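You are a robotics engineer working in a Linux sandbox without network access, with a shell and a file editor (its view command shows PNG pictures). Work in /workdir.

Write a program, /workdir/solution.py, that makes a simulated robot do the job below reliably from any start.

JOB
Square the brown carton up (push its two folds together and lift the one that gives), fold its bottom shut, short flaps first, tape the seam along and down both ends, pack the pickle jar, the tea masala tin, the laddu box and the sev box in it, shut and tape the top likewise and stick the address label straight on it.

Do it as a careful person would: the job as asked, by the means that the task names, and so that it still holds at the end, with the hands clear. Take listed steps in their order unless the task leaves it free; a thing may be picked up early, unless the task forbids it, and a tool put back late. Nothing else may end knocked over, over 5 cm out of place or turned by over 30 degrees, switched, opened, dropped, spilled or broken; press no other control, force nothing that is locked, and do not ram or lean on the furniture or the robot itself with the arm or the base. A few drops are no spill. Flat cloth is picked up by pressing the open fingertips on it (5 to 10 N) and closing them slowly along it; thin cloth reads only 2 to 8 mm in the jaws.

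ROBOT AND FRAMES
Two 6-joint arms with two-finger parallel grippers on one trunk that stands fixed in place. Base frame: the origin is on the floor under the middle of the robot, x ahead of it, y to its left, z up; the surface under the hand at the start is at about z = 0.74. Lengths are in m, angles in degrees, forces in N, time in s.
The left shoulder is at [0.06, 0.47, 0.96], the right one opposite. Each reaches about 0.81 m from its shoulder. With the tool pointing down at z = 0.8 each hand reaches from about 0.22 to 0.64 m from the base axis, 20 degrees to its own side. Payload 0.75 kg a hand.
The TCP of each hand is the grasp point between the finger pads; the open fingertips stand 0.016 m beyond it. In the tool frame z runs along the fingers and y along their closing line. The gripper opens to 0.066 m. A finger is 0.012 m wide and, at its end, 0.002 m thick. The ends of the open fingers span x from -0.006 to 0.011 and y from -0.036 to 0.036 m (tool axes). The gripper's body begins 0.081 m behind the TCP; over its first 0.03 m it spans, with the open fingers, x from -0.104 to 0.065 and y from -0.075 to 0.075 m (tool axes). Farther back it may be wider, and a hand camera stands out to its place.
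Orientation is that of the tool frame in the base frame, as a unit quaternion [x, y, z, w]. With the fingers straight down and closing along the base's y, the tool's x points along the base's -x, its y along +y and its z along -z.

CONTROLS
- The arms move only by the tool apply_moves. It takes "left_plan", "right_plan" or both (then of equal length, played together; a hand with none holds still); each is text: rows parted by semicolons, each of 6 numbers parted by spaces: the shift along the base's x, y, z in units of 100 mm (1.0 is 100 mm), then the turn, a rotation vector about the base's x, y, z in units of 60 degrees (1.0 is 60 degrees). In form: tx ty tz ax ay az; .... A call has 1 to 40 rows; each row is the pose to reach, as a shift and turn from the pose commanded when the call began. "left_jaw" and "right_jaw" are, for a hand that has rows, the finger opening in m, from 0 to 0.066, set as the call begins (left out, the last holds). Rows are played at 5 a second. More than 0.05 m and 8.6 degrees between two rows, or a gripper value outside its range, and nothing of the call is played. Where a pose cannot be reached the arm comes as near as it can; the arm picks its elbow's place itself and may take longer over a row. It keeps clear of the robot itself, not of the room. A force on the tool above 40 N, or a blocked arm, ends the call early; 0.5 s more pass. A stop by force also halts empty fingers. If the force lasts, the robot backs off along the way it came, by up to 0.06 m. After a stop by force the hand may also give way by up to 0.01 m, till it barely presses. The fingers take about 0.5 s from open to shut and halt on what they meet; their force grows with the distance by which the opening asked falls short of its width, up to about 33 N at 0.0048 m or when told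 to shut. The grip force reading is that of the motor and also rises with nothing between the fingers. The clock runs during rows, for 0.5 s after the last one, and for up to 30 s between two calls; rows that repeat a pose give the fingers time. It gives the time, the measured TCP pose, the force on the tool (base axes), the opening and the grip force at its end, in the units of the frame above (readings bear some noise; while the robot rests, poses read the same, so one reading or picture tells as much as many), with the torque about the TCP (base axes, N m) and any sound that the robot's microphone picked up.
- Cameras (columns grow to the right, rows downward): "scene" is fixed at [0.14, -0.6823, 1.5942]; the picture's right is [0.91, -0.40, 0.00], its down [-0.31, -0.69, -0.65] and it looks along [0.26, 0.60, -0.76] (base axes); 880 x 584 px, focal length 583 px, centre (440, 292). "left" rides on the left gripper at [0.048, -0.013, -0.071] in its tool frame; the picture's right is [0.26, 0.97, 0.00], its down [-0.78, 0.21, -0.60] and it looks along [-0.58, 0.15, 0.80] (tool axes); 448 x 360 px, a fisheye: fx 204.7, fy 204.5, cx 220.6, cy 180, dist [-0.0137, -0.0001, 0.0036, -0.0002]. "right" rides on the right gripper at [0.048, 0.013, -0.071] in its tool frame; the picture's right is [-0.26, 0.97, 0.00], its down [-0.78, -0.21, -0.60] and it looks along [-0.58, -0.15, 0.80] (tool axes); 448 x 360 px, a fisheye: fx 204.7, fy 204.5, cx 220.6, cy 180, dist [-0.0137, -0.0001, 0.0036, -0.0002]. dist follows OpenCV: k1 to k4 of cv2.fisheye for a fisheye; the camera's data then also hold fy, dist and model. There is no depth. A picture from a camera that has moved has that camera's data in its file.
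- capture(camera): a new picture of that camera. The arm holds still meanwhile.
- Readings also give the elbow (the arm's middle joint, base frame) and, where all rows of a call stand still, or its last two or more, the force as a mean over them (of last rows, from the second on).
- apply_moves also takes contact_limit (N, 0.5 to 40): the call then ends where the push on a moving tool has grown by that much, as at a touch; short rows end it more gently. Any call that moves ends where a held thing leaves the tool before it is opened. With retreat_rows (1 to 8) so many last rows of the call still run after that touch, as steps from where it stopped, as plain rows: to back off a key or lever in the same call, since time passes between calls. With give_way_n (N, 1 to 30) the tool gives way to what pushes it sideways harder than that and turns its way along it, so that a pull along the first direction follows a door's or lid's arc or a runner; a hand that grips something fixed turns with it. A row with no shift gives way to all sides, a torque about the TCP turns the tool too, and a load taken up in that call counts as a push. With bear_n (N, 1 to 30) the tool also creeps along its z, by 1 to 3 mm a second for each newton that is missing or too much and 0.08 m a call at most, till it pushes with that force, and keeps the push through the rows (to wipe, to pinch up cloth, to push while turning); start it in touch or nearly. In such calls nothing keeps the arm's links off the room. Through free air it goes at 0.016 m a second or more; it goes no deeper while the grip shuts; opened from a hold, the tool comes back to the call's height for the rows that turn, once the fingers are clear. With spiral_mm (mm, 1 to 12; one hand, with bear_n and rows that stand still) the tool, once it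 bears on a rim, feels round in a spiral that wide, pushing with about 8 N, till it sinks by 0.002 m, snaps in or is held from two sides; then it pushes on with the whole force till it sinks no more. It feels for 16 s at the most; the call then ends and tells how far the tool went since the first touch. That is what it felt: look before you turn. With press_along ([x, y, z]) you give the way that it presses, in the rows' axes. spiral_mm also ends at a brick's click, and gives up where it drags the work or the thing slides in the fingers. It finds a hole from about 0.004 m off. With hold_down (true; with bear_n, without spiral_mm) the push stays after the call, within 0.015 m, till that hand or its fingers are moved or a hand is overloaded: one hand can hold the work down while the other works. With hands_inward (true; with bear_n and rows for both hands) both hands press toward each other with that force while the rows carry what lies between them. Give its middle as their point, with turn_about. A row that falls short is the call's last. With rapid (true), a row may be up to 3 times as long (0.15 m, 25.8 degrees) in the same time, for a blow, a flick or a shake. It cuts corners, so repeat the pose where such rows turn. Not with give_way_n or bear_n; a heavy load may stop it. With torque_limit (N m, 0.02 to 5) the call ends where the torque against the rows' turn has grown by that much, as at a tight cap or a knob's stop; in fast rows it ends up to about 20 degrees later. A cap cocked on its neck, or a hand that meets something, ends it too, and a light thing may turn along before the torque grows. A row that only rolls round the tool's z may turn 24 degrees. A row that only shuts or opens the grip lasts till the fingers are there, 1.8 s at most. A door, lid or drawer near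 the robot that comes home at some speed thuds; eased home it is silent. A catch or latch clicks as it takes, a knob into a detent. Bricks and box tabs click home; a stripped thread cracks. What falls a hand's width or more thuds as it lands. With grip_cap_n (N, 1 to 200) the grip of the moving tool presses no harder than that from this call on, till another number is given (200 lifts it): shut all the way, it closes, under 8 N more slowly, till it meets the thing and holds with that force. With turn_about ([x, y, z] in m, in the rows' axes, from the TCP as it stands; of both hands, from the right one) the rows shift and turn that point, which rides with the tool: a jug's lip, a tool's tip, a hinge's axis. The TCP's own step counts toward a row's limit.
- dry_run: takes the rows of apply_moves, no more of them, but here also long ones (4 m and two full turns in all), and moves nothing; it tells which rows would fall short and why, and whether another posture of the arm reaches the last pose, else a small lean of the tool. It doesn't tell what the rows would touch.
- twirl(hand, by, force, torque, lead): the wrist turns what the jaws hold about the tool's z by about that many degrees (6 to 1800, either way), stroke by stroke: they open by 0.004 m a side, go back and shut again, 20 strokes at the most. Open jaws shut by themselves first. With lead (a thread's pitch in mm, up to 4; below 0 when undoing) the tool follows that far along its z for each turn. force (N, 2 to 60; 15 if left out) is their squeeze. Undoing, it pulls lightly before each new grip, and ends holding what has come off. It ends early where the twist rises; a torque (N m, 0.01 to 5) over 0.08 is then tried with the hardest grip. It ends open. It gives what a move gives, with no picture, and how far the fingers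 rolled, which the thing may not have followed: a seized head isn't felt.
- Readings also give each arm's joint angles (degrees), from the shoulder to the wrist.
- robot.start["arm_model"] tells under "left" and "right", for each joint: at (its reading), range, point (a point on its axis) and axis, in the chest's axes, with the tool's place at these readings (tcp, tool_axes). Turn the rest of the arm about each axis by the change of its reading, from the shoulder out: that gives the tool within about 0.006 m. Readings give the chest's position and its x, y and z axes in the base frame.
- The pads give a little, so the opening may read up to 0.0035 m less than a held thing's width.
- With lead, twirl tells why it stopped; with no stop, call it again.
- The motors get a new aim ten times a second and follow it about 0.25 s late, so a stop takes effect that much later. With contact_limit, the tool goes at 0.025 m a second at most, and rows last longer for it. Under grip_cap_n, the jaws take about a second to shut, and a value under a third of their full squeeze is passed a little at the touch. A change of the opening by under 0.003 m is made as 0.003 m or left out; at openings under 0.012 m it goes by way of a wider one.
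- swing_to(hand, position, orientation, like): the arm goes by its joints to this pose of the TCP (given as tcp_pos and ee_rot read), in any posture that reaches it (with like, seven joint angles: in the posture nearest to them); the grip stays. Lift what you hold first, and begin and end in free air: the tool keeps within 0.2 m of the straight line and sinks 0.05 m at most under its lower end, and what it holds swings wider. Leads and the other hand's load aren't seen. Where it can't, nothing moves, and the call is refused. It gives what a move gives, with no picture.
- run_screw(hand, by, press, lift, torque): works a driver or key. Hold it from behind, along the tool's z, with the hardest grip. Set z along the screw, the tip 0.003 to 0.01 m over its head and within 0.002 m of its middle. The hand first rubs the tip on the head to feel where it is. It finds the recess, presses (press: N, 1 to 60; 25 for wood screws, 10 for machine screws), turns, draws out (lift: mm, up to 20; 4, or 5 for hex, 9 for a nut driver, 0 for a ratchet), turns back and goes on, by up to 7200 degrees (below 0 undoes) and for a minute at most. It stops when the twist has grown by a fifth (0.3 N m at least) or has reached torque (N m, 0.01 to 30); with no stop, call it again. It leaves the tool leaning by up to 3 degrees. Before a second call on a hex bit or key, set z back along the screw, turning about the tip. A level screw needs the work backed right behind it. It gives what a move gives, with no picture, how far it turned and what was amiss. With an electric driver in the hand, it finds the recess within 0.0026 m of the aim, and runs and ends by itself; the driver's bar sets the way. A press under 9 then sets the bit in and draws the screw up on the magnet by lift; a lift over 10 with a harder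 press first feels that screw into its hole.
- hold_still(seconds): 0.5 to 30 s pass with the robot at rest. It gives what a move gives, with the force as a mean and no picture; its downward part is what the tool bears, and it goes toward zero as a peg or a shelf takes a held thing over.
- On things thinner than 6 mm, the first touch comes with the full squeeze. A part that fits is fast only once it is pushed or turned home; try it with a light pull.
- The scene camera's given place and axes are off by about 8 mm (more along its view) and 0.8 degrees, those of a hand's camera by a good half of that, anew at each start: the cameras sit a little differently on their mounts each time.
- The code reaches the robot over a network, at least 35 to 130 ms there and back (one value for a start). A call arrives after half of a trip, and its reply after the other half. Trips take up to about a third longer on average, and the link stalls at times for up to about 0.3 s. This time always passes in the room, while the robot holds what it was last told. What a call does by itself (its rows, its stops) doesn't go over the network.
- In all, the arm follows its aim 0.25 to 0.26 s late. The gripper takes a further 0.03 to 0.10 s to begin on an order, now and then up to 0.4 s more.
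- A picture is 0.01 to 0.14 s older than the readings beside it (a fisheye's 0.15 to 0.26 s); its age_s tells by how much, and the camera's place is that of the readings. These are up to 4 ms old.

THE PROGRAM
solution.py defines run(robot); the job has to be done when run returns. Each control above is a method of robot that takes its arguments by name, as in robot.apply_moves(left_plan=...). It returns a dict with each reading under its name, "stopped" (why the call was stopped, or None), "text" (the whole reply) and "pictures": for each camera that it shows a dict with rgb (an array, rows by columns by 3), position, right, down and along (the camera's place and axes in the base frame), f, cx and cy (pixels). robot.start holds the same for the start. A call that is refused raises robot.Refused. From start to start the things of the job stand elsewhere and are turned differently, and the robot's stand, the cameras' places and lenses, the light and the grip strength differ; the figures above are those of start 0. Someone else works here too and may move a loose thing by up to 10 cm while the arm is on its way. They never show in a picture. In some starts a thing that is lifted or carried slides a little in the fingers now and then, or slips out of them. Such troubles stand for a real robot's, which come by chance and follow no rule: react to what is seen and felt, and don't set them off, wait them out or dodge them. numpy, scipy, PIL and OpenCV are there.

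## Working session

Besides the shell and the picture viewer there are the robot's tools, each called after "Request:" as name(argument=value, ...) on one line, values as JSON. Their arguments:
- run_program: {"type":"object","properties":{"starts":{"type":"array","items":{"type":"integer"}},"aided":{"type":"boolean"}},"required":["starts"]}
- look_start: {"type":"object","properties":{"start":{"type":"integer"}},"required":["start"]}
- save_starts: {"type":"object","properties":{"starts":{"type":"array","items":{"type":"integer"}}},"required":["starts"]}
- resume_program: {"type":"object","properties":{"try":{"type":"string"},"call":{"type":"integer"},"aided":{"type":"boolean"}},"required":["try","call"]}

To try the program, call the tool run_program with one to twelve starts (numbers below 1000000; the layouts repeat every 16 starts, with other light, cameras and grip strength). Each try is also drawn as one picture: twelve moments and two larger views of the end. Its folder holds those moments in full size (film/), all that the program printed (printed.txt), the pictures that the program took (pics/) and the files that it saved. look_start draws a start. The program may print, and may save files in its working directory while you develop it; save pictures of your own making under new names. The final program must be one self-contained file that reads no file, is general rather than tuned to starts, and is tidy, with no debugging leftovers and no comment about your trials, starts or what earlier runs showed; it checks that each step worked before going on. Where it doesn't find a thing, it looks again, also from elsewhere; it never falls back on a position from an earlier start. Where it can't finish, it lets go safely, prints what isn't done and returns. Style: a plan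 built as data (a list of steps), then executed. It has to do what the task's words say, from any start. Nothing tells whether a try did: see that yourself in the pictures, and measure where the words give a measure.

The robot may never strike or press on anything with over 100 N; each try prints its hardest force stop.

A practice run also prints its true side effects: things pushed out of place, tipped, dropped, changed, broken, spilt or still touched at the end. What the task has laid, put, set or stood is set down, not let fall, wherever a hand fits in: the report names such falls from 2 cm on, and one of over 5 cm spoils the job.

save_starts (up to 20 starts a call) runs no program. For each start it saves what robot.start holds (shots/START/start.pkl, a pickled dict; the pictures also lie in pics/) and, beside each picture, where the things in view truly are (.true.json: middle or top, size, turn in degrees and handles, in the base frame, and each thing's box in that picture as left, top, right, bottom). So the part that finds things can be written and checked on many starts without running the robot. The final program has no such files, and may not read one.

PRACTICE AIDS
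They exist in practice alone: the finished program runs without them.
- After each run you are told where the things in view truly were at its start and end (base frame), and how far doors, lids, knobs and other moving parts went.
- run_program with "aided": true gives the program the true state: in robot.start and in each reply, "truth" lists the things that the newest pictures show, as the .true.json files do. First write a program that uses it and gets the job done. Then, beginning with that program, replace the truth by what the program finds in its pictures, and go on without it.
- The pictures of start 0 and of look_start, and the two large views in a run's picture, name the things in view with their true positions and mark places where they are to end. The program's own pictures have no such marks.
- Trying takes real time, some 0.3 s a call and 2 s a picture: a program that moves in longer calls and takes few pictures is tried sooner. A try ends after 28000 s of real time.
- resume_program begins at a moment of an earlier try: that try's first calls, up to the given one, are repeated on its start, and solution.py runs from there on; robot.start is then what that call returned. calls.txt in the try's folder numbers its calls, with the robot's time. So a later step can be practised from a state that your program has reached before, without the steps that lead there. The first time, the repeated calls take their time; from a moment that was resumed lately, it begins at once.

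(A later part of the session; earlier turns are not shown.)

```bash
cd /workdir; ls runs | tail -15; cat runs/097_start306/printed.txt; cat runs/097_start309/printed.txt; wc -l src/*.py
```

```text
094_start216
095_start201
096_start201
097_start300
097_start301
097_start302
097_start303
097_start304
097_start305
097_start306
097_start307
097_start308
097_start309
097_start310
097_start311
Hitch at 361 s: a move was stopped in row 8 (right hand): the held thing left the tool.
Hitch at 394 s: a move was stopped in row 1 (right hand): the force on the tool passed its limit at 40 N (the readings are from after the stop).
Hitch at 429 s: the gun's handle was missed.
Hitch at 480 s: a move was stopped in row 3 (right hand): the held thing left the tool.
Hitch at 525 s: the tape gun can't be found.
Stopped, as the tape gun can't be found. Not done: tape the bottom; tip the carton over; stand it on its bottom; spread the short flaps; spread the long flaps; pack the pickle jar; pack the tea masala tin; pack the laddu box; pack the sev box; see that all is packed; raise the long flaps; raise the short flaps; clear the place for taping the top; bring the carton to the tape gun for its top; fold the top's short flaps; fold the top's long flaps; tape the top; put the tape gun back; stick the label on; press the label down; take the hands away
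Hitch at 619 s: a move was stopped in row 5 (left hand): the held thing left the tool.
Hitch at 912 s: a move was stopped in row 30 (right hand): the held thing left the tool.
Hitch at 933 s: the right hand has no room.
Hitch at 950 s: the right hand has no room.
Hitch at 967 s: the right hand has no room.
Hitch at 984 s: the right hand has no room.
Stopped, as the right hand has no room. Not done: tape the top; put the tape gun back; stick the label on; press the label down; take the hands away
   236 src/a_base.py
   108 src/b_arm.py
   303 src/c_rig.py
   158 src/d_sight.py
   134 src/e_flat.py
   138 src/f_carton.py
    89 src/g_things.py
   216 src/h_job.py
   281 src/i_square.py
   194 src/j_carry.py
   157 src/k_flaps.py
   320 src/l_tape.py
   248 src/m_pack.py
    90 src/z_plan.py
  2672 total
```

```bash
cd /workdir; cat src/l_tape.py
```

```text
# ---------------------------------------------------------------- taping

# The gun's frame lies on its roller's axis, x toward its nose. In the hand its nose sinks till its tail finds a rest.
GUN_GRIP = tool(vec(-0.19, 0.034, -0.004), turn(Y, -48) @ -Z, -Y)
SUNK_GRIP = GUN_GRIP.turned(Y, -5).shifted(-0.003 * Z)
GUN_ROLL = vec(-0.11, 0.06, 0)
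GUN_BALLS = np.array([(0, 0, z, 0.014) for z in (-0.014, 0.014)] + [(-0.037, 0.005, z, 0.022) for z in (-0.008, 0.008)]
                     + [(-0.11 + 0.028 * c, 0.06 + 0.028 * s, 0, 0.031) for c, s in map(cos_sin, range(0, 360, 60))]
                     + [(x, 0.005, -0.015, 0.018) for x in (-0.07, -0.1, -0.13, -0.16)]
                     + [(x, 0.034, 0, 0.017) for x in (-0.18, -0.215, -0.25, -0.284)])

# Where the roller is sent, along the seam and above the hinges, and the gun's lean. What lies inside the carton gives the push.
TO_FIRST_END = ((0.14, -0.042, -12),)
UP_FIRST_END = ((0.12, -0.042, -12), (0.078, -0.042, -12), (0.078, -0.049, -12), (0.078, 0.0, -12), (0.122, -0.008, -10))
ONTO_SEAM = ((0.128, 0.034, -3), (0.092, 0.034, 3), (0.092, -0.008, 4), (0.088, 0.03, 4), (0.066, 0.03, 5), (0.064, -0.008, 5),
             (0.04, -0.008, 6))
ALONG_SEAM = ((0.0, -0.008, 8), (-0.05, -0.009, 10), (-0.1, -0.009, 12))
ROUND_LAST_EDGE = ((-0.1, 0.026, 20), (-0.12, 0.026, 45), (-0.138, 0.018, 60))
UNDER_LAST_EDGE = ((-0.135, -0.011, 65), (-0.106, -0.011, 65), (-0.096, 0.005, 65), (-0.135, -0.002, 65))
DOWN_LAST_END = ((-0.135, -0.02, 65), (-0.096, -0.02, 65), (-0.096, -0.042, 65))
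CUT = ((-0.098, -0.045, 52), (-0.098, -0.048, 42), (-0.1, -0.05, 34), (-0.15, -0.05, 42))
FARTHEST_STOPS = TO_FIRST_END + ONTO_SEAM[::6] + ALONG_SEAM[2:] + ROUND_LAST_EDGE[1:] + DOWN_LAST_END[::2] + CUT[2:]

# How far the carton may slide along the base's x, and turn, while its flaps are folded.
DRIFTS = ((0.006, -1), (0.014, 4))


def gun_way(carton, stops, grip):
    poses = []
    for x, z, lean in stops:
        nose = turn(Y, -lean) @ -Z
        poses.append(carton.top @ Pose((x, 0, z), np.column_stack([nose, np.cross(-Y, nose), -Y])) @ grip)
    return poses


def taping_leg(carton):
    return Leg(gun_way(carton, FARTHEST_STOPS, SUNK_GRIP), 0.022, ignore=PANELS + (GUN,))


def pressing(carton, x, y, heights, *form):
    """A hand's way down onto a point of the carton's top."""
    return [tips_at(carton.top @ vec(x, y, z), attitude(*form)) for z in heights]


def lift_to_spare(pose):
    """How far the right shoulder is from giving way under the arm and the gun, reckoned as a length."""
    weights = np.array([pose.ahead(-HAND_LENGTH).p, pose @ (SUNK_GRIP.inv() @ GUN_ROLL)])
    return 0.6 * (0.528 - np.linalg.norm((weights - shoulder("right"))[:, :2], axis=1) @ (0.64, 0.36))


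def room_with_gun(job, legs):
    job.load["right"], load = carried(SUNK_GRIP, GUN_BALLS), job.load["right"]
    room = job.room("right", legs)
    job.load["right"] = load
    return min(room, *(lift_to_spare(pose) for leg in legs for pose in leg.poses))


def drawn_gun(job, place):
    """The room that the hand has at the gun's handle, and the place to which its jaws turn the gun for that."""
    def legs(hand, yaw):
        return [Leg([place.turned(Z, yaw, place @ GUN_ROLL) @ GUN_GRIP], 0.062, ignore=(GUN, "table"))]
    room, (yaw,) = job.ranked("right", [(yaw,) for yaw in range(-10, 11, 5)], legs, lambda yaw: 5e-4 * abs(yaw))[0]
    return room, place.turned(Z, yaw, place @ GUN_ROLL)


def gun_leg(place):
    """The hand's way as it lays the gun down at a place."""
    return Leg([(place @ GUN_GRIP).shifted(0.07 * Z), place @ GUN_GRIP], 0.062, ignore=(GUN, "table"))


def station(job):
    """Where the gun can best be led over the carton's seam and down both ends: the room for that, and the carton there."""
    def legs(carton):
        return [taping_leg(carton.but(x=carton.x + shift, yaw=carton.yaw + yaw)) for shift, yaw in DRIFTS]

    def roughly(carton):
        lift = min(lift_to_spare(pose) for leg in legs(carton) for pose in leg.poses)
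        reach = job.ease("left", [pinch(carton.but(lift=0.015), "left", 30, 1, -0.015)])[1]
        return min(job.carton_room(carton) + 0.008, lift, reach + 0.006, 0.013)

    def room(carton):
        with job.supposing(carton):
            at_gun = drawn_gun(job, job.places[GUN])[0] + 0.005 if GUN in job.solids else AMPLE
            return min(roughly(carton), at_gun, room_with_gun(job, legs(carton)))
    places = product(np.arange(0.36, 0.44, 0.01), np.arange(-0.16, -0.04, 0.01), range(-41, -28, 3))
    cartons = sorted((job.carton.but(x=x, y=y, yaw=yaw, left=0.0, right=0.0) for x, y, yaw in places), key=roughly)[-100:]
    best = max(cartons, key=lambda carton: room(carton) + 0.02 * (carton.y - carton.x))
    LOG('  station', np.round(best[:3], 3), round(room(best), 4), 'rough', round(roughly(best), 4), 'lift', round(min(lift_to_spare(pose) for leg in legs(best) for pose in leg.poses), 4))
    return room(best), best


def spare_spot(job):
    """A place on the bare table, as near as may be, where the gun can lie for the while."""
    top = find_table_top(job.scan("right"))
    place = job.places[GUN]

    def worth(spot):
        on_table = min(cv2.pointPolygonTest(top, point[:2].tolist(), True) for point in spot @ GUN_BALLS[:, :3])
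        room = min(on_table, job.gaps(carried(spot.inv(), GUN_BALLS)[None], ignore=(GUN, "table"))[0])
        room = min(room, room_with_gun(job, [gun_leg(spot)])) if room > 0.005 else room - 0.1
        return room - np.dot(spot.gap(place), (0.008, 5e-5))
    spot = max((flat_pose(x, y, yaw, place.p[2]) @ Pose(-GUN_ROLL) for x, y, yaw in product(
        np.arange(0.42, 0.72, 0.02), np.arange(-0.62, -0.24, 0.01), range(-30, 31, 10))), key=worth)
    LOG('  spare', (spot @ GUN_ROLL).round(3), round(heading(spot.R[:, 0])), round(worth(spot), 4), 'from', (place @ GUN_ROLL).round(3), 'top', top.min(0).round(2), top.max(0).round(2))
    return spot if worth(spot) > 0 else None


def clear_station(job):
    """Lays the gun aside for the while, if it lies where the carton has to stand for taping."""
    room = station(job)[0]
    if room > 0.008:
        return
    solids = job.solids.pop(GUN)
    room_without, carton = station(job)
    job.solids[GUN] = solids
    if room_without > room + 0.003:
        with job.supposing(job.carton, carton):
            spot = spare_spot(job)
        if spot:
            take_gun(job)
            job.gun_home, job.gun_rest = job.gun_home or job.gun_rest, spot
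            put_gun_back(job)


def return_gun(job):
    """Brings the gun back if it was laid aside, once the carton is out of its way."""
    if job.gun_home:
        balls = np.r_[carried(job.gun_home.inv(), GUN_BALLS), job.sweep("right", gun_leg(job.gun_home))[-1]][None]
        make_room(job, lambda: job.gaps(balls, ignore=set(job.solids) - set(PANELS))[0] - 0.008)
        job.gun_rest = job.gun_home
        put_gun_back(job)


def bring_to_tape(job):
    if job.attempt == 2:
        raise_flaps(job, "left", "right")
    carry(job, station(job)[1])


def drag_gun(job):
    """Drags the gun, by whatever grip of its handle there is room for, to where the hand has room for the usual one."""
    start = job.places[GUN]

    def way(end):
        return [start.nudged(share * start.to(end)) for share in np.linspace(0, 1, 5)]

    def worth(end):
        gap = job.gaps(np.array([carried(place.inv(), GUN_BALLS) for place in way(end)]), ignore=(GUN, "table"))
        room = min(gap[-1], gap.min() - min(gap[0], 0) + 0.008, job.room("right", [gun_leg(end)]), 0.012)
        return room - np.dot(start.gap(end), (0.03, 5e-5)) - np.dot(end.gap(job.gun_rest or start), (0.06, 2e-4))
    ends = [flat_pose(start.p[0] + x, start.p[1] + y, yaw, start.p[2])
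            for x, y, yaw in product(np.arange(-0.06, 0.151, 0.03), np.arange(-0.12, 0.061, 0.03), range(-30, 31, 15))]
    places = way(max(ends + [job.gun_rest or start], key=worth))

    def legs(hand, along, tilt, flip):
        grips = [place @ tool(vec(along, *GUN_GRIP.p[1:]), turn(Y, -tilt) @ -Z, Y * flip) for place in places]
        return [Leg([grips[0].ahead(-0.055), *grips, grips[-1].ahead(-0.055)], 0.055, ignore=(GUN, "table"))]
    grips = legs("right", *job.choose("right", product((-0.205, -0.235), range(-20, 41, 10), (1, -1)), legs))[0].poses
    LOG('  drag', start.p.round(3), round(heading(start.R[:, 0])), places[-1].p.round(3), round(heading(places[-1].R[:, 0])))
    job.travel(right=grips[0], jaws={"right": 0.055}, rest=2)
    job.move(right=grips[1], speed=0.05, rest=1)
    job.move(jaws={"right": 0.0}, rest=5, free=False)
    job.move(right=grips[2:-1], speed=0.05, spin=20, rest=1, free=False)
    job.move(jaws={"right": 0.055}, rest=3)
    job.note_thing(GUN, places[-1])
    job.move(right=grips[-1], speed=0.08)


def take_gun(job):
    if drawn_gun(job, job.find(GUN))[0] < CRAMPED:
        drag_gun(job)
        job.find(GUN)
    found = job.places[GUN]
    room, place = drawn_gun(job, found)
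    LOG('  draw', round(room, 4), round(place.gap(found)[1]))
    if room < CRAMPED:
        raise Failure("the hand has no room at the gun")
    job.travel(right=(place @ GUN_GRIP).shifted(0.07 * Z), jaws={"right": 0.062}, rest=2)
    place = job.confirm(GUN) @ found.inv() @ place
    grip = place @ GUN_GRIP
    job.move(right=grip.shifted(0.03 * Z), rest=1)
    job.move(right=grip, speed=0.05, rest=1)
    job.move(jaws={"right": 0.0}, rest=5, free=False)
    if not 0.017 < job.width("right") < 0.027:
        raise Failure("the gun's handle was missed")
    job.gun_rest = job.gun_rest or place
    job.note_held("right", GUN, SUNK_GRIP, GUN_BALLS)
    job.move(right=grip.shifted(0.07 * Z), speed=0.06, rest=2)


def gun_in_hand(job, play=(0.008, 0.002, 0.006, 0.02, 0.06, 0.01)):
    """The tool's pose in the frame of the gun that it holds, as its camera shows it."""
    expected = job.pose("right") @ job.held["right"][1].inv()
    pose, quality = find_held(job.view("right"), GUN, expected, GUN_GRIP.p, vec(*play))
    if job.width("right") < 0.015:
        raise Failure("the gun has slipped out of the hand")
    if quality > 0.35:
        job.note_held("right", GUN, pose.inv() @ job.pose("right"), GUN_BALLS)
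    LOG('  grip', (GUN_GRIP.to(job.held["right"][1]) * np.repeat([1000, 57.3], 3)).round(1), round(quality, 2), job.width("right"))
    return job.held["right"][1]


def note_swerve(job):
    """Takes into account how far pressing has turned the gun in the jaws, across its way."""
    grip = job.held["right"][1]
    change = grip @ gun_in_hand(job, (0.001, 0.001, 0.001, 0.005, 0.06, 0.003)).inv()
    swerve = Pose().nudged(Pose().to(change) * (0, 0, 1, 1, 1, 0))
    LOG('  swerve', (Pose().to(swerve) * np.repeat([1000, 57.3], 3)).round(1))
    job.note_held("right", GUN, swerve.inv() @ grip, GUN_BALLS)


def put_gun_back(job):
    """Lays the gun where it is to rest, and takes it up again if it comes to lie elsewhere."""
    home = job.gun_rest
    for _ in range(3):
        if not job.holds(GUN):
            take_gun(job)
        job.travel(right=(home @ GUN_GRIP).shifted(0.06 * Z), speed=0.15, spin=30, rest=2)
        grip = home @ Pose((gun_in_hand(job).p[0], *GUN_GRIP.p[1:]), GUN_GRIP.R)
        job.move(right=grip.shifted(0.03 * Z), speed=0.05, rest=1)
        with suppress(Slipped):
            job.move(right=grip, speed=0.025, rest=1, free=False)
        job.move(jaws={"right": 0.055}, rest=3)
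        job.note_let_go("right")
        job.move(right=grip.shifted(0.08 * Z), rest=2)
        place, quality = find_thing([job.view("right")], GUN, home)
        job.note_thing(GUN, place if quality > 0.4 else job.find(GUN))
        place = job.places[GUN]
        if np.linalg.norm(place @ GUN_ROLL - home @ GUN_ROLL) < 0.02 and place.gap(home)[1] < 10:
            job.gun_rest = None
            return
    raise Failure("the gun won't lie where it is put")


def tape_seam(job):
    """Lays one strip up one end, along the seam and down the other end, while the left hand holds the carton."""
    def room():
        leg = taping_leg(job.carton)
        return min(room_with_gun(job, [leg]) + 0.006, min(map(lift_to_spare, leg.poses)) - 0.003 * min(job.attempt, 2))
    keep_post(job, room)
    carton = job.carton
    shut = carton.shut()

    def lead(stops, free=False):
        job.move(right=gun_way(carton, stops, job.held["right"][1]), speed=0.05, spin=20, rest=1, free=free)

    def sweep(stops):
        return job.sweep("right", Leg(gun_way(carton, stops, job.held["right"][1]), 0.022))
    take_gun(job)
    job.travel(right=gun_way(carton, TO_FIRST_END, gun_in_hand(job))[0], speed=0.15, spin=30, rest=2)
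    gun_in_hand(job)

    def hold(hand, x, *form):
        return [Leg(pressing(carton, x, 0, (0.075, 0.03, 0.0), *form), 0.066, PANELS, FLAPS)]
    forms = attitudes(-carton.top.R[:, 0], (20, 30, 40, 50), [0], (0, 180))
    x, *form = job.choose("left", [(x, *form) for x in (-0.01, -0.03) for form in forms], hold,
                          beside=sweep(UP_FIRST_END[-2:] + ONTO_SEAM))
    holding = pressing(carton, x, 0, (0.075, 0.03, -0.014), *form)
    job.travel(left=holding[0], jaws={"left": 0.066}, rest=1)
    job.move(left=holding[1:], speed=0.05, rest=1, free=False)
    job.note_carton(shut)
    lead(TO_FIRST_END, free=True)
    lead(UP_FIRST_END)
    lead(ONTO_SEAM)

    def anchor(hand, x, *form):
        down = pressing(carton, x, 0.052, [0.006], *form)[0]
        return [Leg([down.ahead(-0.05), down], 0.04, PANELS)]
    forms = product(carton.yaw + np.arange(60, 121, 15), (25, 35, 45, 55), [0], (0, 180))
    x, *form = job.choose("left", [(x, *form) for form in forms for x in (-0.04, 0.0, 0.04)], anchor,
                          beside=sweep(ONTO_SEAM[-1:] + ALONG_SEAM + ROUND_LAST_EDGE[1:2] + UNDER_LAST_EDGE[::2] + CUT[2:3]))
    anchoring = anchor("left", x, *form)[0].poses
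    job.move(left=holding[1], speed=0.06)
    job.travel(left=anchoring[0], jaws={"left": 0.04}, speed=0.15)
    job.move(left=[anchoring[1].shifted(0.006 * Z), anchoring[1].shifted(-0.016 * Z)], speed=0.05, rest=1, free=False)
    lead(ALONG_SEAM)
    lead(ROUND_LAST_EDGE)
    for stops in (UNDER_LAST_EDGE, DOWN_LAST_END):
        note_swerve(job)
        lead(stops)
    lead(CUT)
    job.move(left=anchoring[::-1], speed=0.06)
    job.park("left")
    job.back_off("right")
    put_gun_back(job)
    job.look(shut)
    bare = bare_spots(job)
    if len(bare) > min(job.attempt, 2) or any(abs(spot) < 0.15 for spot in bare):
        job.note_carton(carton.but(x=job.carton.x, y=job.carton.y, yaw=job.carton.yaw))
        raise Failure("the tape has gaps")


def tape_contrast(view, carton, spot):
    """How clearly a picture shows tape at a distance from the seam's middle; NaN if it doesn't show the spot."""
    down = max(abs(spot) - LENGTH / 2 - BOARD, 0)
    middle = carton.top @ vec(spot - np.sign(spot) * down, 0, BOARD / 2 - down)
    along, across, up = carton.top.R.T
    along, normal = (up, np.sign(spot) * along) if down else (along, up)
    offsets = np.array([(-0.038, -0.032), (-0.016, -0.01), (0.01, 0.016), (0.032, 0.038)])
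    pixels = view.project(middle + offsets[..., None, None] * across + np.outer((-0.003, 0, 0.003), along))
    if unit(view.pose.p - middle) @ normal < 0.3 or not view.shows(pixels).all():
        return np.nan
    red, _, blue = (sample(view.rgb[..., i].astype(float), pixels).mean((1, 2)) for i in range(3))
    if blue[[0, 3]].max() > 215:
        return np.nan
    changes = [min(values[1] - values[0], values[2] - values[3]) for values in (np.log(red / (blue + 1)), np.log(blue + 1))]
    return max(changes)


def bare_spots(job):
    """The places along the seam and down the ends where pictures show card and none shows tape."""
    carton = job.carton
    views = job.views + [job.peek(hand, carton.top @ vec(end * 0.109, 0, -0.02), carton.yaw + swing, 38, 0.2)
                         for hand, end, swing in (("left", -1, -15), ("right", 1, 140))]
    half = np.r_[np.arange(0.009, 0.1, 0.018), 0.121, 0.139, 0.158]
    contrasts = {spot: np.fmax.reduce([tape_contrast(view, carton, spot) for view in views]) for spot in np.r_[-half[::-1], half]}
    LOG('  tape', np.round(list(contrasts.values()), 2))
    return [spot for spot, contrast in contrasts.items() if contrast < 0.06]
```

```bash
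cd /workdir; cat src/z_plan.py src/h_job.py
```

```text
# ---------------------------------------------------------------- the plan

def close_end(end):
    return [(f"clear the place for taping the {end}", clear_station),
            (f"bring the carton to the tape gun for its {end}", bring_to_tape),
            (f"fold the {end}'s short flaps", fold_short_flaps),
            (f"fold the {end}'s long flaps", fold_long_flaps),
            (f"tape the {end}", tape_seam)]


PLAN = [("find the flat carton", calibrate),
        ("find the other things", survey),
        ("square the carton up", square_up),
        ("stand it bottom up", stand_up),
        *close_end("bottom"),
        ("tip the carton over", tip_over),
        ("stand it on its bottom", stand_up),
        ("spread the short flaps", spread_flaps, "left", "right"),
        ("spread the long flaps", spread_flaps, "far", "near"),
        *[(f"pack the {name}", pack, name) for name in GOODS],
        ("see that all is packed", check_packing),
        ("raise the long flaps", raise_flaps, "far", "near"),
        ("raise the short flaps", raise_flaps, "left", "right"),
        *close_end("top"),
        ("put the tape gun back", return_gun),
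        ("stick the label on", stick_label),
        ("press the label down", smooth_label),
        ("take the hands away", Job.park, *HANDS)]


def withdraw(job):
    """Lets go of the carton, puts back what the hands hold and takes them clear of everything."""
    job.wait(1.5)
    for hand in HANDS:
        job.sync(hand)
    for hand, (name, _) in list(job.held.items()):
        if name != LABEL and job.width(hand) < 0.012:
            job.note_let_go(hand)
            job.note_thing(name, job.places[name])
    empty = [hand for hand in HANDS if hand not in job.held]
    pinching = [hand for hand in empty if 0.0012 < job.width(hand) < 0.008]
    if empty:
        job.move(jaws={hand: 0.03 if hand in pinching else job.width(hand) + 0.012 for hand in empty}, rest=3, grip_cap_n=200)
    if pinching:
        with suppress(Failure):
            job.move(**{hand: job.goal(hand).ahead(-0.04) for hand in pinching}, speed=0.06)
    job.back_off(*HANDS)
    if "left" in job.held:
        put_back(job)
    job.park("left")
    if job.holds(GUN):
        put_gun_back(job)
    job.park("right")


def carry_out(job, step, *arguments):
    """Does a step, starting afresh if it fails. Returns what stood in the way in the end, if anything."""
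    job.guesses = []
    for job.attempt in range(5):
        try:
            if job.attempt:
                withdraw(job)
                if job.carton:
                    job.look()
            step(job, *arguments)
            return None
        except Exception as failure:
            LOG(*troubled(job, failure))
            trouble = failure
            print(f"Hitch at {job.state['time_s']:.0f} s: {trouble}.")
    return trouble


def give_up(job, trouble, index):
    for _ in range(3):
        with suppress(Exception):
            withdraw(job)
            break
    print(f"Stopped, as {trouble}. Not done:", "; ".join(words for words, *_ in PLAN[index:]))


def run(robot):
    job = Job(robot)
    for index, (_, *step) in enumerate(PLAN):
        trouble = carry_out(job, *step)
        if trouble:
            return give_up(job, trouble, index)
    print("The carton is packed, taped and labelled.")


# ---------------------------------------------------------------- what is known, and looking

def carried(grip, balls):
    """Balls given in a thing's frame, in that of the tool that holds it."""
    return np.c_[grip.inv() @ balls[:, :3], balls[:, 3]]


class Job(Rig):
    """The rig together with what is known of the things round it."""

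    def __init__(self, robot):
        super().__init__(robot)
        self.mounts = {hand: self.read(hand).inv() @ View(robot.start["pictures"][hand]).pose for hand in HANDS}
        self.carton = self.post = self.edge = None
        self.views = []
        self.guesses = []
        self.places = {}
        self.gun_rest = self.gun_home = None
        self.held = {}
        self.attempt = 0
        self.fold_level = self.fold_offset = 0.0

    def note_carton(self, carton):
        self.carton = carton
        self.solids.update({name: [solid] for name, solid in zip(PANELS, carton.solids())})

    @contextmanager
    def supposing(self, carton, *later):
        """For planning: as if the carton were so, and the later places of it were taken as well."""
        known = self.carton
        self.note_carton(carton)
        self.solids["later"] = [solid for each in later for solid in each.solids()]
        try:
            yield
        finally:
            self.note_carton(known)
            self.solids["later"] = []

    def note_thing(self, name, pose):
        self.places[name] = pose
        self.solids[name] = parts_at(name, pose)

    def note_held(self, hand, name, grip, balls):
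        """Takes note of a thing in a hand: the tool's pose in the thing's frame, and balls that cover the thing."""
        self.held[hand] = (name, grip)
        self.load[hand] = carried(grip, balls)
        if name != LABEL:
            self.solids.pop(name, None)

    def note_let_go(self, hand):
        self.held.pop(hand, None)
        self.load[hand] = np.zeros((0, 4))

    def holds(self, name):
        return self.held.get(THINGS[name].hand, [None])[0] == name

    def open_jaws(self, *hands):
        return {hand: 0.066 for hand in hands if hand not in self.held}

    def carton_room(self, carton):
        """The least gap between the carton, were it so, and the things round it or the edge of the table."""
        points = carton.points()
        gaps = [solid.distance(points).min() for name, solids in self.solids.items()
                if name not in PANELS + ("table",) for solid in solids]
        feet = points[points[:, 2] < TABLE + 0.008]
        return min(gaps + list((feet - self.edge.p) @ self.edge.R[:, 0] + 0.04))

    def vantage(self, hand, target, azimuth, dip, distance, beside=None):
        """A tool pose from which the hand's camera sees a target, looking about that way and that far down."""
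        def legs(hand, swing, rise, roll, further):
            R = turn(Z, azimuth + swing) @ turn(Y, dip + rise) @ turn(X, roll)
            camera = tool(target - (distance + further) * R[:, 0], R[:, 0], -R[:, 2]) @ Pose(R=turn(X, -22))
            return [Leg([camera @ self.mounts[hand].inv()], 0.066)]

        def cost(swing, rise, roll, further):
            return 1e-4 * (abs(swing) + abs(rise)) + 0.05 * further
        options = product((0, -20, 20), (0, -12, 12), range(-150, 151, 30), (0, 0.05))
        return legs(hand, *self.choose(hand, options, legs, cost, beside))[0].poses[0]

    def peek(self, hand, target, azimuth, dip, distance):
        self.travel(**{hand: self.vantage(hand, target, azimuth, dip, distance)}, jaws=self.open_jaws(hand), rest=2)
        return self.view(hand)

    def look(self, *guesses):
        """Looks at the carton with both hands, if need be from several sides, and takes note of how it is."""
        guesses = guesses or tuple(dict.fromkeys([self.carton, *self.guesses]))
        self.guesses += guesses
        self.note_carton(guesses[0])
        target, views = self.carton.pose.p + 0.02 * Z, []
        for swing, dip, distance in ((0, 52, 0.28), (20, 65, 0.3), (-20, 42, 0.33)):
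            poses, beside = {}, np.array([[(0, 0, 0, 0)]])
            for hand in HANDS:
                azimuth = heading(target - shoulder(hand)) - SIDE[hand] * swing
                poses[hand] = self.vantage(hand, target, azimuth, dip, distance, beside)
                beside = self.sweep(hand, Leg([poses[hand]], 0.066))
            self.travel(**poses, jaws=self.open_jaws(*HANDS), rest=2)
            views += [self.view(hand) for hand in HANDS]
            carton, quality = track_carton(views, guesses)
            if quality < 0.38:
                carton, quality = track_carton(views, [roam(views, guess) for guess in guesses])
            if quality >= 0.38:
                self.note_carton(carton)
                self.views, self.guesses = views, [carton, *(guess for guess in self.guesses if guess.roll != carton.roll)]
                return carton
        raise Failure("the carton can't be made out")

    def scan(self, hand, dip=75):
        """Pictures that between them show a hand's side of the table."""
        targets = [vec(x, ZONES[hand][0][1], TABLE + 0.04) for x in (0.41, 0.55)]
        return [self.peek(hand, target, heading(target - shoulder(hand)), dip, 0.3) for target in targets]

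    def find(self, name):
        """Looks for a thing close up where it was, else on its whole side of the table, and takes note of it."""
        hand = THINGS[name].hand
        for dip in (75, 60, 85):
            near, quality = self.places.get(name), 0.0
            if near:
                target = near @ focus(name)
                pose, quality = find_thing([self.peek(hand, target, heading(target - shoulder(hand)), dip, 0.2)], name, near)
            if quality < 0.5:
                pose, quality = find_thing(self.scan(hand, dip), name)
            if quality > 0.42:
                self.note_thing(name, pose)
                if near and np.linalg.norm(pose @ focus(name) - target) < 0.04:
                    return pose
        raise Failure(f"the {name} can't be found")

    def confirm(self, name):
        """Makes sure, from where the hand is, that a thing still rests where it did. Returns its pose."""
        known = self.places[name]
        pose, quality = find_thing([self.view(THINGS[name].hand)], name, known, 0)
        if quality < 0.42 or np.linalg.norm(pose @ focus(name) - known @ focus(name)) > 0.02:
            raise Failure(f"the {name} isn't where it was")
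        self.note_thing(name, pose)
        return pose

    def glance(self, *hands):
        """The carton as it looks from where the hands are, how well it fits and how far it has shifted."""
        carton, quality = track_carton([self.view(hand) for hand in hands], [self.carton], rigid=True)
        return carton, quality, carton.pose.gap(self.carton.pose)[0]

    def confirm_carton(self, *hands):
        """Makes sure that the carton is still where it was, and takes note of its exact place."""
        carton, quality, shift = self.glance(*hands)
        if quality > 0.3 and shift < 0.015:
            self.note_carton(carton if quality > 0.45 else self.carton)
        elif self.attempt < 2 or quality > 0.55:
            raise Failure("the carton isn't where it was")

    def mind_carton(self):
        """Stops short if the carton has clearly been moved."""
        _, quality, shift = self.glance(*HANDS)
        if quality > 0.45 and shift > 0.025 and self.attempt < 3:
            raise Failure("the carton has been moved")

    def park(self, *hands):
        away = [hand for hand in hands if self.goal(hand).gap(parked(hand))[0] > 0.03]
        if away:
            self.travel(**{hand: parked(hand) for hand in away})


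def attitudes(out, leans, sways=range(-45, 46, 15), rolls=range(0, 360, 45)):
    """Options for a hand that points down: the way out, its lean toward that and across it, and its roll."""
    return list(product([heading(out)], leans, sways, rolls))


def attitude(azimuth, lean, sway, roll):
    return turn(Z, azimuth) @ turn(X, -sway) @ turn(Y, lean) @ turn(Z, roll) @ turn(Y, 180)


def tips_at(point, R):
    """The tool's pose with the middle of its fingertips at a point."""
    return Pose(point, R).ahead(-0.016)


def calibrate(job):
    """Looks at the flat carton from many sides with both hands, and so learns its place and the arms' errors."""
    rough, _ = max((search_flat(job.view(camera)) for camera in ("scene", "right")), key=lambda find: find[1])
    sightings, views = [], []
    for hand in HANDS[::-1]:
        job.park(other(hand))
        for pose in survey_poses(hand, rough.p, job.mounts[hand]):
            if sum(sighting["hand"] == hand for sighting in sightings) < 7:
                job.move(**{hand: pose}, speed=0.2, spin=40, by_joints=True, rest=2)
                views.append((hand, job.view(hand)))
                sightings += filter(None, [sight_flat(views[-1][1], hand)])
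    if min(sum(sighting["hand"] == hand for sighting in sightings) for hand in HANDS) < 4:
        raise Failure("the flat carton can't be made out")
    errors, flat, misfits = solve_errors(sightings, sightings[-1]["rough"])
    LOG('calibrated', flat.p, heading(flat.R[:, 0]), misfits.round(1), [errors[h].values for h in HANDS])
    if (misfits > 8).sum() > 2:
        raise Failure("the pictures of the flat carton don't agree")
    job.errors = errors
    for hand, view in views:
        view.pose = errors[hand].true_camera(view.read, view.joints)
    job.edge = find_table_edge([view for _, view in views])
    if job.edge is None:
        raise Failure("the edge of the table can't be made out")
    job.note_carton(Carton(*flat.p[:2], heading(flat.R[:, 0]), 2.0, roll=90.0))


def survey(job):
    """Finds the goods, the tape gun and the label."""
    for hand in HANDS:
        views = job.scan(hand)
        for name in (name for name, thing in THINGS.items() if thing.hand == hand):
            pose, quality = find_thing(views, name)
            if quality > 0.25:
                job.note_thing(name, pose)
            if quality < 0.5:
                job.find(name)
    middle = np.mean([job.places[name].p for name in GOODS], axis=0)
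    tray = flat_pose(*middle[:2], heading(job.places[LADDU].R[:, 0]))
    job.solids["tray"] = [block((0, 0, 0.006), (0.215, 0.215, 0.012)).placed(tray)]
```

```bash
cd /workdir; cat src/c_rig.py; ls runs/097_start306 runs/097_start306/pics | head -120 | tr '\n' ' '
```

```text
def friction_band(q):
    """How far each joint's order must lead its angle, in degrees, to move it backward and forward."""
    lever = (np.linalg.norm(UPPER_ARM) * np.sin(np.radians(q[1] + 11.2)) + FOREARM * np.sin(np.radians(q[1] + q[2]))) / 0.55
    half = vec(0.25, 0.4 + 1.0 * lever, 0.55, 0.22, 0.3, 0.2)
    middle = vec(0, -0.6 * lever, 0, 0, 0, 0)
    return middle - half, middle + half


AMPLE, CRAMPED = 0.02, -0.008

# A part of a hand's way: its poses, the opening of its jaws, the things its fingers may meet and those left out of account.
Leg = namedtuple("Leg", "poses width touch ignore", defaults=[(), ()])


class Rig:
    """Moves the two arms along paths given in true coordinates, and takes pictures."""

    def __init__(self, robot):
        self.robot = robot
        self.state = robot.start
        self.errors = {hand: ArmErrors(hand) for hand in HANDS}
        self.aim, self.wish, self.lead = {}, {}, {hand: np.zeros(6) for hand in HANDS}
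        self.load = {hand: np.zeros((0, 4)) for hand in HANDS}
        self.solids = {"table": [block((0.7, 0, TABLE - 0.1), (1.04, 2.0, 0.2))],
                       "trunk": [block((-0.1, 0, 0.63), (0.55, 1.4, 0.41))],
                       "leaflet": [block((0.1, 0, 0.15), (0.2, 0.5, 0.34)).placed(Pose((0.61, 0, TABLE), turn(Y, 30)))]}
        for hand in HANDS:
            self.sync(hand)

    def read(self, hand):
        return Pose(self.state[hand + "_tcp_pos"], Rotation.from_quat(self.state[hand + "_ee_rot"]).as_matrix())

    def joints(self, hand):
        return np.delete(np.array(self.state[hand + "_joint angles"], float), 2)

    def width(self, hand):
        return self.state[hand + "_width"]

    def force(self, hand):
        return np.array(self.state[hand + "_ft_force"], float)

    def pose(self, hand):
        """Where the tool truly is."""
        return self.errors[hand].true_pose(self.read(hand), self.joints(hand))

    def true_joints(self, hand):
        return self.wish[hand] + self.errors[hand].values[:6]

    def goal(self, hand):
        """Where the tool was last told to be."""
        return chain(hand, self.true_joints(hand))[2]

    def sync(self, hand):
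        """Takes the arm's present place as the one it was told, so that the next move makes up for the rest."""
        self.wish[hand] = joints_for(hand, self.read(hand))[0]
        self.aim[hand] = chain(hand, self.wish[hand] + self.lead[hand])[2]

    def move(self, left=None, right=None, speed=0.12, spin=35.0, jaws=None, rest=0, by_joints=False, free=True,
             **options):
        """Takes the hands through waypoints in step with each other.

        free names the hands that end in free air (True: all that move)."""
        ways = {hand: [way] if isinstance(way, Pose) else list(way)
                for hand, way in zip(HANDS, (left, right)) if way is not None}
        free = list(ways) if free is True else free or ()
        for hand in jaws or ():
            ways.setdefault(hand, [self.goal(hand)])
        count = max(len(way) for way in ways.values())
        ways = {hand: [self.goal(hand)] + way + [way[-1]] * (count - len(way)) for hand, way in ways.items()}
        rows = self._orders(self._paced(ways, min(speed / 5, 0.04), min(spin / 5, 7.0), by_joints))
        rows += [rows[-1]] * rest
        options.update({hand + "_jaw": float(np.clip(width, 0, 0.066)) for hand, width in (jaws or {}).items()})
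        size = int(np.ceil(len(rows) / np.ceil(len(rows) / 40)))
        for first in range(0, len(rows), size):
            self._play(rows[first:first + size], options)
        LOG('   mv', self.robot.n, *[(h[0], (self.goal(h).to(self.pose(h)) * np.repeat([1000, 57.3], 3)).round(0).astype(int).tolist(), self.force(h).round(0).astype(int).tolist()) for h in ways])
        for hand in free:
            self.sync(hand)

    def wait(self, seconds):
        self.state = self.robot.hold_still(seconds=seconds)

    def balls(self, hand, angles=None, width=None):
        """The balls that cover an arm and its load at each of a series of true joint angles."""
        angles = [self.true_joints(hand)] if angles is None else angles
        on_tool = np.r_[self.load[hand], hand_balls(hand, self.width(hand) if width is None else width)]
        return np.array([arm_balls(hand, q, on_tool) for q in angles])

    def gaps(self, balls, touch=(), ignore=()):
        """For each set of balls, its least gap to the things in the room. Fingers and load may touch some of them."""
        least = np.full(len(balls), 1.0)
        for name, solids in self.solids.items():
            part = balls[:, -BEHIND_FINGERS:] if name in touch else balls
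            for solid in solids if name not in ignore else ():
                least = np.minimum(least, (solid.distance(part[..., :3]) - part[..., 3]).min(1))
        return least

    def leeway(self, hand, angles):
        """How many degrees true joint angles, and their readings, keep from the joints' limits."""
        both = np.array([angles, angles - self.errors[hand].values[:6]])
        return min((both - JOINT_RANGE[:, 0]).min(), (JOINT_RANGE[:, 1] - both).min())

    def ease(self, hand, poses):
        """The joint angles along poses, and how far they keep from all limits, reckoned as a length."""
        angles, spare = (np.array(part) for part in zip(*(joints_for(hand, pose) for pose in poses)))
        limits = min(self.leeway(hand, angles) - 2, angles[:, 4].min() - 15, 60 - np.abs(np.diff(angles, axis=0)).max(initial=0))
        return angles, min(0.6 * (spare.min() - 0.004), 0.002 * limits)

    def sweep(self, hand, leg):
        return self.balls(hand, self.ease(hand, leg.poses)[0], leg.width)

    def room(self, hand, legs, beside=None):
        """The least gap that an arm keeps along legs: to things, to its own limits and to the balls beside it."""
        least = AMPLE
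        for leg in legs:
            angles, slack = self.ease(hand, leg.poses)
            if slack < 0:
                return slack - 0.1
            balls = self.balls(hand, angles, leg.width)
            least = min(least, slack, self.gaps(balls, leg.touch, leg.ignore).min())
            if beside is not None:
                least = min(least, apart(balls[:, None], beside).min() - 0.012)
        return least - 0.002 * np.abs(angles[:, [3, 5]]).max() / 90

    def ranked(self, hand, options, legs, cost=None, beside=None):
        """A hand's options with their worth, best first. legs(hand, *option) gives the way that one stands for."""
        worths = [self.room(hand, legs(hand, *option), beside) - (cost(*option) if cost else 0) for option in options]
        return [(worths[i], options[i]) for i in np.argsort(worths)[::-1]]

    def choose(self, hand, options, legs, cost=None, beside=None):
        """The option that leaves a hand most room, beside the other arm as it stands or as given."""
        beside = self.balls(other(hand)) if beside is None else beside
        worth, option = self.ranked(hand, list(options), legs, cost, beside)[0]
        LOG('  choose', caller(), hand, round(worth, 4), option, explain(self, hand, legs(hand, *option), beside))
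        if worth + (cost(*option) if cost else 0) < CRAMPED:
            raise Failure(f"the {hand} hand has no room")
        return option

    def best_pair(self, options, legs, cost=None):
        """The most room that both hands can have, also between them on their last legs, and the options that give it."""
        options = options if isinstance(options, dict) else dict.fromkeys(HANDS, list(options))
        best = [[(worth, option, self.sweep(hand, legs(hand, *option)[-1]))
                 for worth, option in self.ranked(hand, list(options[hand]), legs, cost)[:30]] for hand in HANDS]

        def least(a, b):
            return min(a[0], b[0], apart(a[2], b[2]).min() - 0.012)
        pair = max(product(*best), key=lambda pair: least(*pair) + 0.1 * (pair[0][0] + pair[1][0]))
        LOG('  choose', caller(), round(least(*pair), 4), [(round(p[0], 4), p[1], explain(self, h, legs(h, *p[1]))) for h, p in zip(HANDS, pair)])
        return least(*pair), {hand: choice[1] for hand, choice in zip(HANDS, pair)}

    def choose_pair(self, options, legs, cost=None):
        room, pair = self.best_pair(options, legs, cost)
        if room < CRAMPED:
            raise Failure("the hands have no room")
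        return pair

    def back_off(self, *hands):
        """Takes hands a short way out of what they are at: backward and upward, as far as there is room for that."""
        def legs(hand, *direction):
            return [Leg([self.goal(hand).shifted(distance * unit(direction)) for distance in (0.02, 0.045)], self.width(hand))]
        ways = {}
        for hand in hands:
            usual = unit(Z - self.goal(hand).R[:, 2])
            directions = [tuple(usual)] + [way for way in product((-1, 0, 1), (-1, 0, 1), (0, 0.5, 1.5)) if any(way)]
            best = self.ranked(hand, directions, legs, lambda *way: -0.01 * unit(way) @ usual, self.balls(other(hand)))[0][1]
            ways[hand] = legs(hand, *best)[0].poses[-1]
        self.move(**ways, speed=0.1)

    def travel(self, left=None, right=None, jaws=None, speed=0.25, spin=42.0, rest=0):
        """Takes the hands through free air to poses, round whatever stands in the way."""
        targets = {hand: pose for hand, pose in zip(HANDS, (left, right)) if pose is not None}
        widths = {hand: (jaws or {}).get(hand, self.width(hand)) for hand in HANDS}
        ends = {hand: (self.true_joints(hand), joints_for(hand, targets[hand])[0] if hand in targets
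                       else self.true_joints(hand)) for hand in HANDS}
        for margin in (0.022, 0.01):
            for routes in self._routes(ends, widths, margin):
                LOG('  narrow route') if margin < 0.02 else None
                ways = {hand: [chain(hand, q)[2] for q in routes[hand][1:]] for hand in targets}
                return self.move(**ways, jaws=jaws, speed=speed * min(1, 60 * margin), spin=spin, rest=rest, by_joints=True)
        raise Failure("there is no free way for the " + " and ".join(targets) + " arm")

    def _routes(self, ends, widths, margin):
        """Series of joint angles from start to end for both arms that keep clear of everything."""
        dice = np.random.default_rng([int(self.state["time_s"]), int(1000 * margin)])

        def sweep(hand, route):
            share = np.linspace(0, 1, 13)[:, None]
            return self.balls(hand, np.concatenate([a + share * (b - a) for a, b in zip(route, route[1:])]), widths[hand])

        def clear(gaps, *sweeps):
            strides = sum(np.linalg.norm(np.diff(balls[:, -BEHIND_FINGERS - 1], axis=0), axis=1) for balls in sweeps)
            gain = 5.5 * margin * np.r_[0, np.cumsum(strides)]
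            first, last = (min(0.7 * gap, gap - 0.003) for gap in gaps[[0, -1]])
            return (gaps >= np.minimum(np.minimum(first + gain, last + gain[-1] - gain), margin)).all()

        def gaps(hand, balls):
            housing = np.array([(*shoulder(hand) - drop * Z, 0.085) for drop in (0, 0.05, 0.1)])
            return np.minimum(self.gaps(balls), apart(balls[:, :len(self.load[hand])], housing))

        def detours(hand):
            def wrist(q):
                return (chain(hand, q)[0][3] - shoulder(hand)) * (1, 1, 0)
            start, end = ends[hand]
            farthest = max(0.47, *(np.linalg.norm(wrist(q)) for q in ends[hand])) if len(self.load[hand]) else np.inf
            least = min(0.016, *(0.7 * self.ease(hand, [chain(hand, q)[2]])[1] + 0.001 for q in ends[hand]))
            yield [start, start + (end - start) / 3, end + (start - end) / 3, end]
            if np.abs(end - start).max() > 1.0:
                for size in np.linspace(0.03, 0.25, 150):
                    vias, outward = [], dice.uniform(-0.8, 1.5) * (dice.random() < 0.5)
                    for q, far in ((start, end), (end, start)):
                        pose = chain(hand, q + dice.uniform(0, 0.3) * (far - q) * dice.integers(2))[2]
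                        shift = dice.normal(size=3) * 0.4 + Z * dice.random() + outward * unit(wrist(q))
                        angles, slack = self.ease(hand, [pose.shifted(size * shift).ahead(-size * dice.random())])
                        vias += [angles[0]] if slack > max(least, 0.005) and np.linalg.norm(wrist(angles[0])) < farthest else []
                    if len(vias) == 2:
                        yield [start, *vias, end]

        found = {hand: [] for hand in HANDS}
        sources = {hand: detours(hand) for hand in HANDS}
        for _ in range(150):
            for hand in HANDS:
                route = next(sources[hand], None)
                balls = None if route is None else sweep(hand, route)
                if route is not None and clear(gaps(hand, balls), balls):
                    found[hand].append((route, balls))
                    for partner, others in found[other(hand)][:6]:
                        if clear(apart(balls, others) - 0.015, balls, others):
                            yield {hand: route, other(hand): partner}

    def _paced(self, ways, stride, swing, by_joints):
        """True joint angles at even paces along the ways. An arm that begins at a limit may move away from it."""
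        dense = {hand: [way[0]] for hand, way in ways.items()}
        least_spare = {hand: min(0.001, joints_for(hand, way[0])[1] - 0.001) for hand, way in ways.items()}
        least_leeway = {hand: min(0.0, self.leeway(hand, self.true_joints(hand)) - 0.3) for hand in ways}
        for hand, way in ways.items():
            q = self.true_joints(hand)
            for b in way[1:]:
                start, q = q, joints_for(hand, b)[0]
                parts = np.linspace(0, 1, 25)[1:] if by_joints else [1.0]
                dense[hand] += [chain(hand, start + t * (q - start))[2] if t < 1 else b for t in parts]
        costs = np.max([[max(a.gap(b)[0] / stride, a.gap(b)[1] / swing, 1e-6) for a, b in zip(way, way[1:])]
                        for way in dense.values()], axis=0)
        clock = np.r_[0, np.cumsum(costs)]
        ticks = np.linspace(0, clock[-1], int(np.ceil(clock[-1])) + 1)[1:]
        paces = {hand: [self.true_joints(hand)] for hand in ways}
        for place in np.interp(ticks, clock, np.arange(len(clock))):
            for hand, way in dense.items():
                i = min(int(place), len(way) - 2)
                pose = way[i].nudged((place - i) * way[i].to(way[i + 1]))
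                q, spare = joints_for(hand, pose)
                leap = np.abs(q - paces[hand][-1]).max()
                if spare < least_spare[hand] or self.leeway(hand, q) < least_leeway[hand] or leap > 45:
                    LOG('   path', hand, q.round(0), round(spare, 4))
                    raise Failure(f"the {hand} arm can't follow its path")
                paces[hand].append(q)
        return paces

    def _orders(self, paces):
        """Rows of (pose to order, angles wished, lead), with each joint led by what its friction takes."""
        rows = [{hand: (self.aim[hand], self.wish[hand], self.lead[hand]) for hand in paces}]
        for k in range(1, len(next(iter(paces.values())))):
            row = {}
            for hand, angles in paces.items():
                wish = angles[k] - self.errors[hand].values[:6]
                lead = np.clip(rows[-1][hand][2] + 4 * (angles[k] - angles[k - 1]), *friction_band(wish))
                row[hand] = (chain(hand, wish + lead)[2], wish, lead)
            last = rows[-1]
            parts = int(np.max([np.array(last[hand][0].gap(row[hand][0])) / (0.048, 8.3) for hand in row])) + 1
            rows += [{hand: (last[hand][0].nudged(t * last[hand][0].to(row[hand][0])), *row[hand][1:]) for hand in row}
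                     for t in np.arange(1, parts + 1) / parts]
        return rows[1:]

    def _play(self, rows, options):
        """Plays rows, and goes on after those that fall only a little short."""
        scale, shortfall = np.repeat([10.0, 3 / np.pi], 3), 0.0
        while rows:
            plans = {hand + "_plan": ";".join(" ".join(f"{v:.5f}" for v in self.aim[hand].to(row[hand][0]) * scale)
                                              for row in rows) for hand in rows[0]}
            self.state = self.robot.apply_moves(**plans, **options)
            short = re.search(r"out of reach.*?row (\d+).*?short by ([\d.]+) m", self.state["text"])
            LOG('   short', self.robot.n, len(rows), short[0][46:]) if short else None
            played, shortfall = (int(short[1]), shortfall + float(short[2])) if short else (len(rows), shortfall)
            stopped = self.state["stopped"] or ("out of reach" if shortfall > 0.025 else None)
            for hand, last in rows[played - 1].items():
                self.aim[hand], self.wish[hand], self.lead[hand] = last
                if stopped:
                    self.lead[hand] = np.zeros(6)
                    self.sync(hand)
            if stopped:
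                raise (Slipped if "left the tool" in stopped else Failure)("a move was " + stopped.split(";")[0])
            rows = rows[played:]

    def view(self, camera):
        view = View(self.robot.capture(camera=camera)["pictures"][camera])
        if camera in HANDS:
            view.read, view.joints = view.pose, self.joints(camera)
            view.pose = self.errors[camera].true_camera(view.read, view.joints)
        for hand in HANDS:
            q = self.joints(hand) + self.errors[hand].values[:6]
            view.hide(arm_balls(hand, q, hand_balls(hand, self.width(hand))) + (0, 0, 0, 0.004))
        return view
runs/097_start306: calls.txt film film.png pics printed.txt solution.py  runs/097_start306/pics: 000_left.json 000_left.png 000_right.json 000_right.png 000_scene.json 000_scene.png 001_scene.json 001_scene.png 002_right.json 002_right.png 006_right.json 006_right.png 008_right.json 008_right.png 011_right.json 011_right.png 013_right.json 013_right.png 015_right.json 015_right.png 018_right.json 018_right.png 020_right.json 020_right.png 025_left.json 025_left.png 027_left.json 027_left.png 030_left.json 030_left.png 032_left.json 032_left.png 035_left.json 035_left.png 037_left.json 037_left.png 039_left.json 039_left.png 042_left.json 042_left.png 044_left.json 044_left.png 046_right.json 046_right.png 049_right.json 049_right.png 054_left.json 054_left.png 055_right.json 055_right.png 102_left.json 102_left.png 103_right.json 103_right.png 106_left.json 106_left.png 107_right.json 107_right.png 116_left.json 116_left.png 117_right.json 117_right.png 120_right.json 120_right.png 122_right.json 122_right.png 124_right.json 124_right.png 127_right.json 127_right.png 135_right.json 135_right.png 141_right.json 141_right.png 144_left.json 144_left.png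 145_right.json 145_right.png 154_left.json 154_left.png 155_right.json 155_right.png 157_left.json 157_left.png 158_right.json 158_right.png 164_left.json 164_left.png 165_right.json 165_right.png 168_left.json 168_left.png 169_right.json 169_right.png 186_left.json 186_left.png 187_right.json 187_right.png 190_right.json 190_right.png 192_right.json 192_right.png 204_left.json 204_left.png 205_right.json 205_right.png 207_right.json 207_right.png 210_right.json 210_right.png 221_left.json 
```

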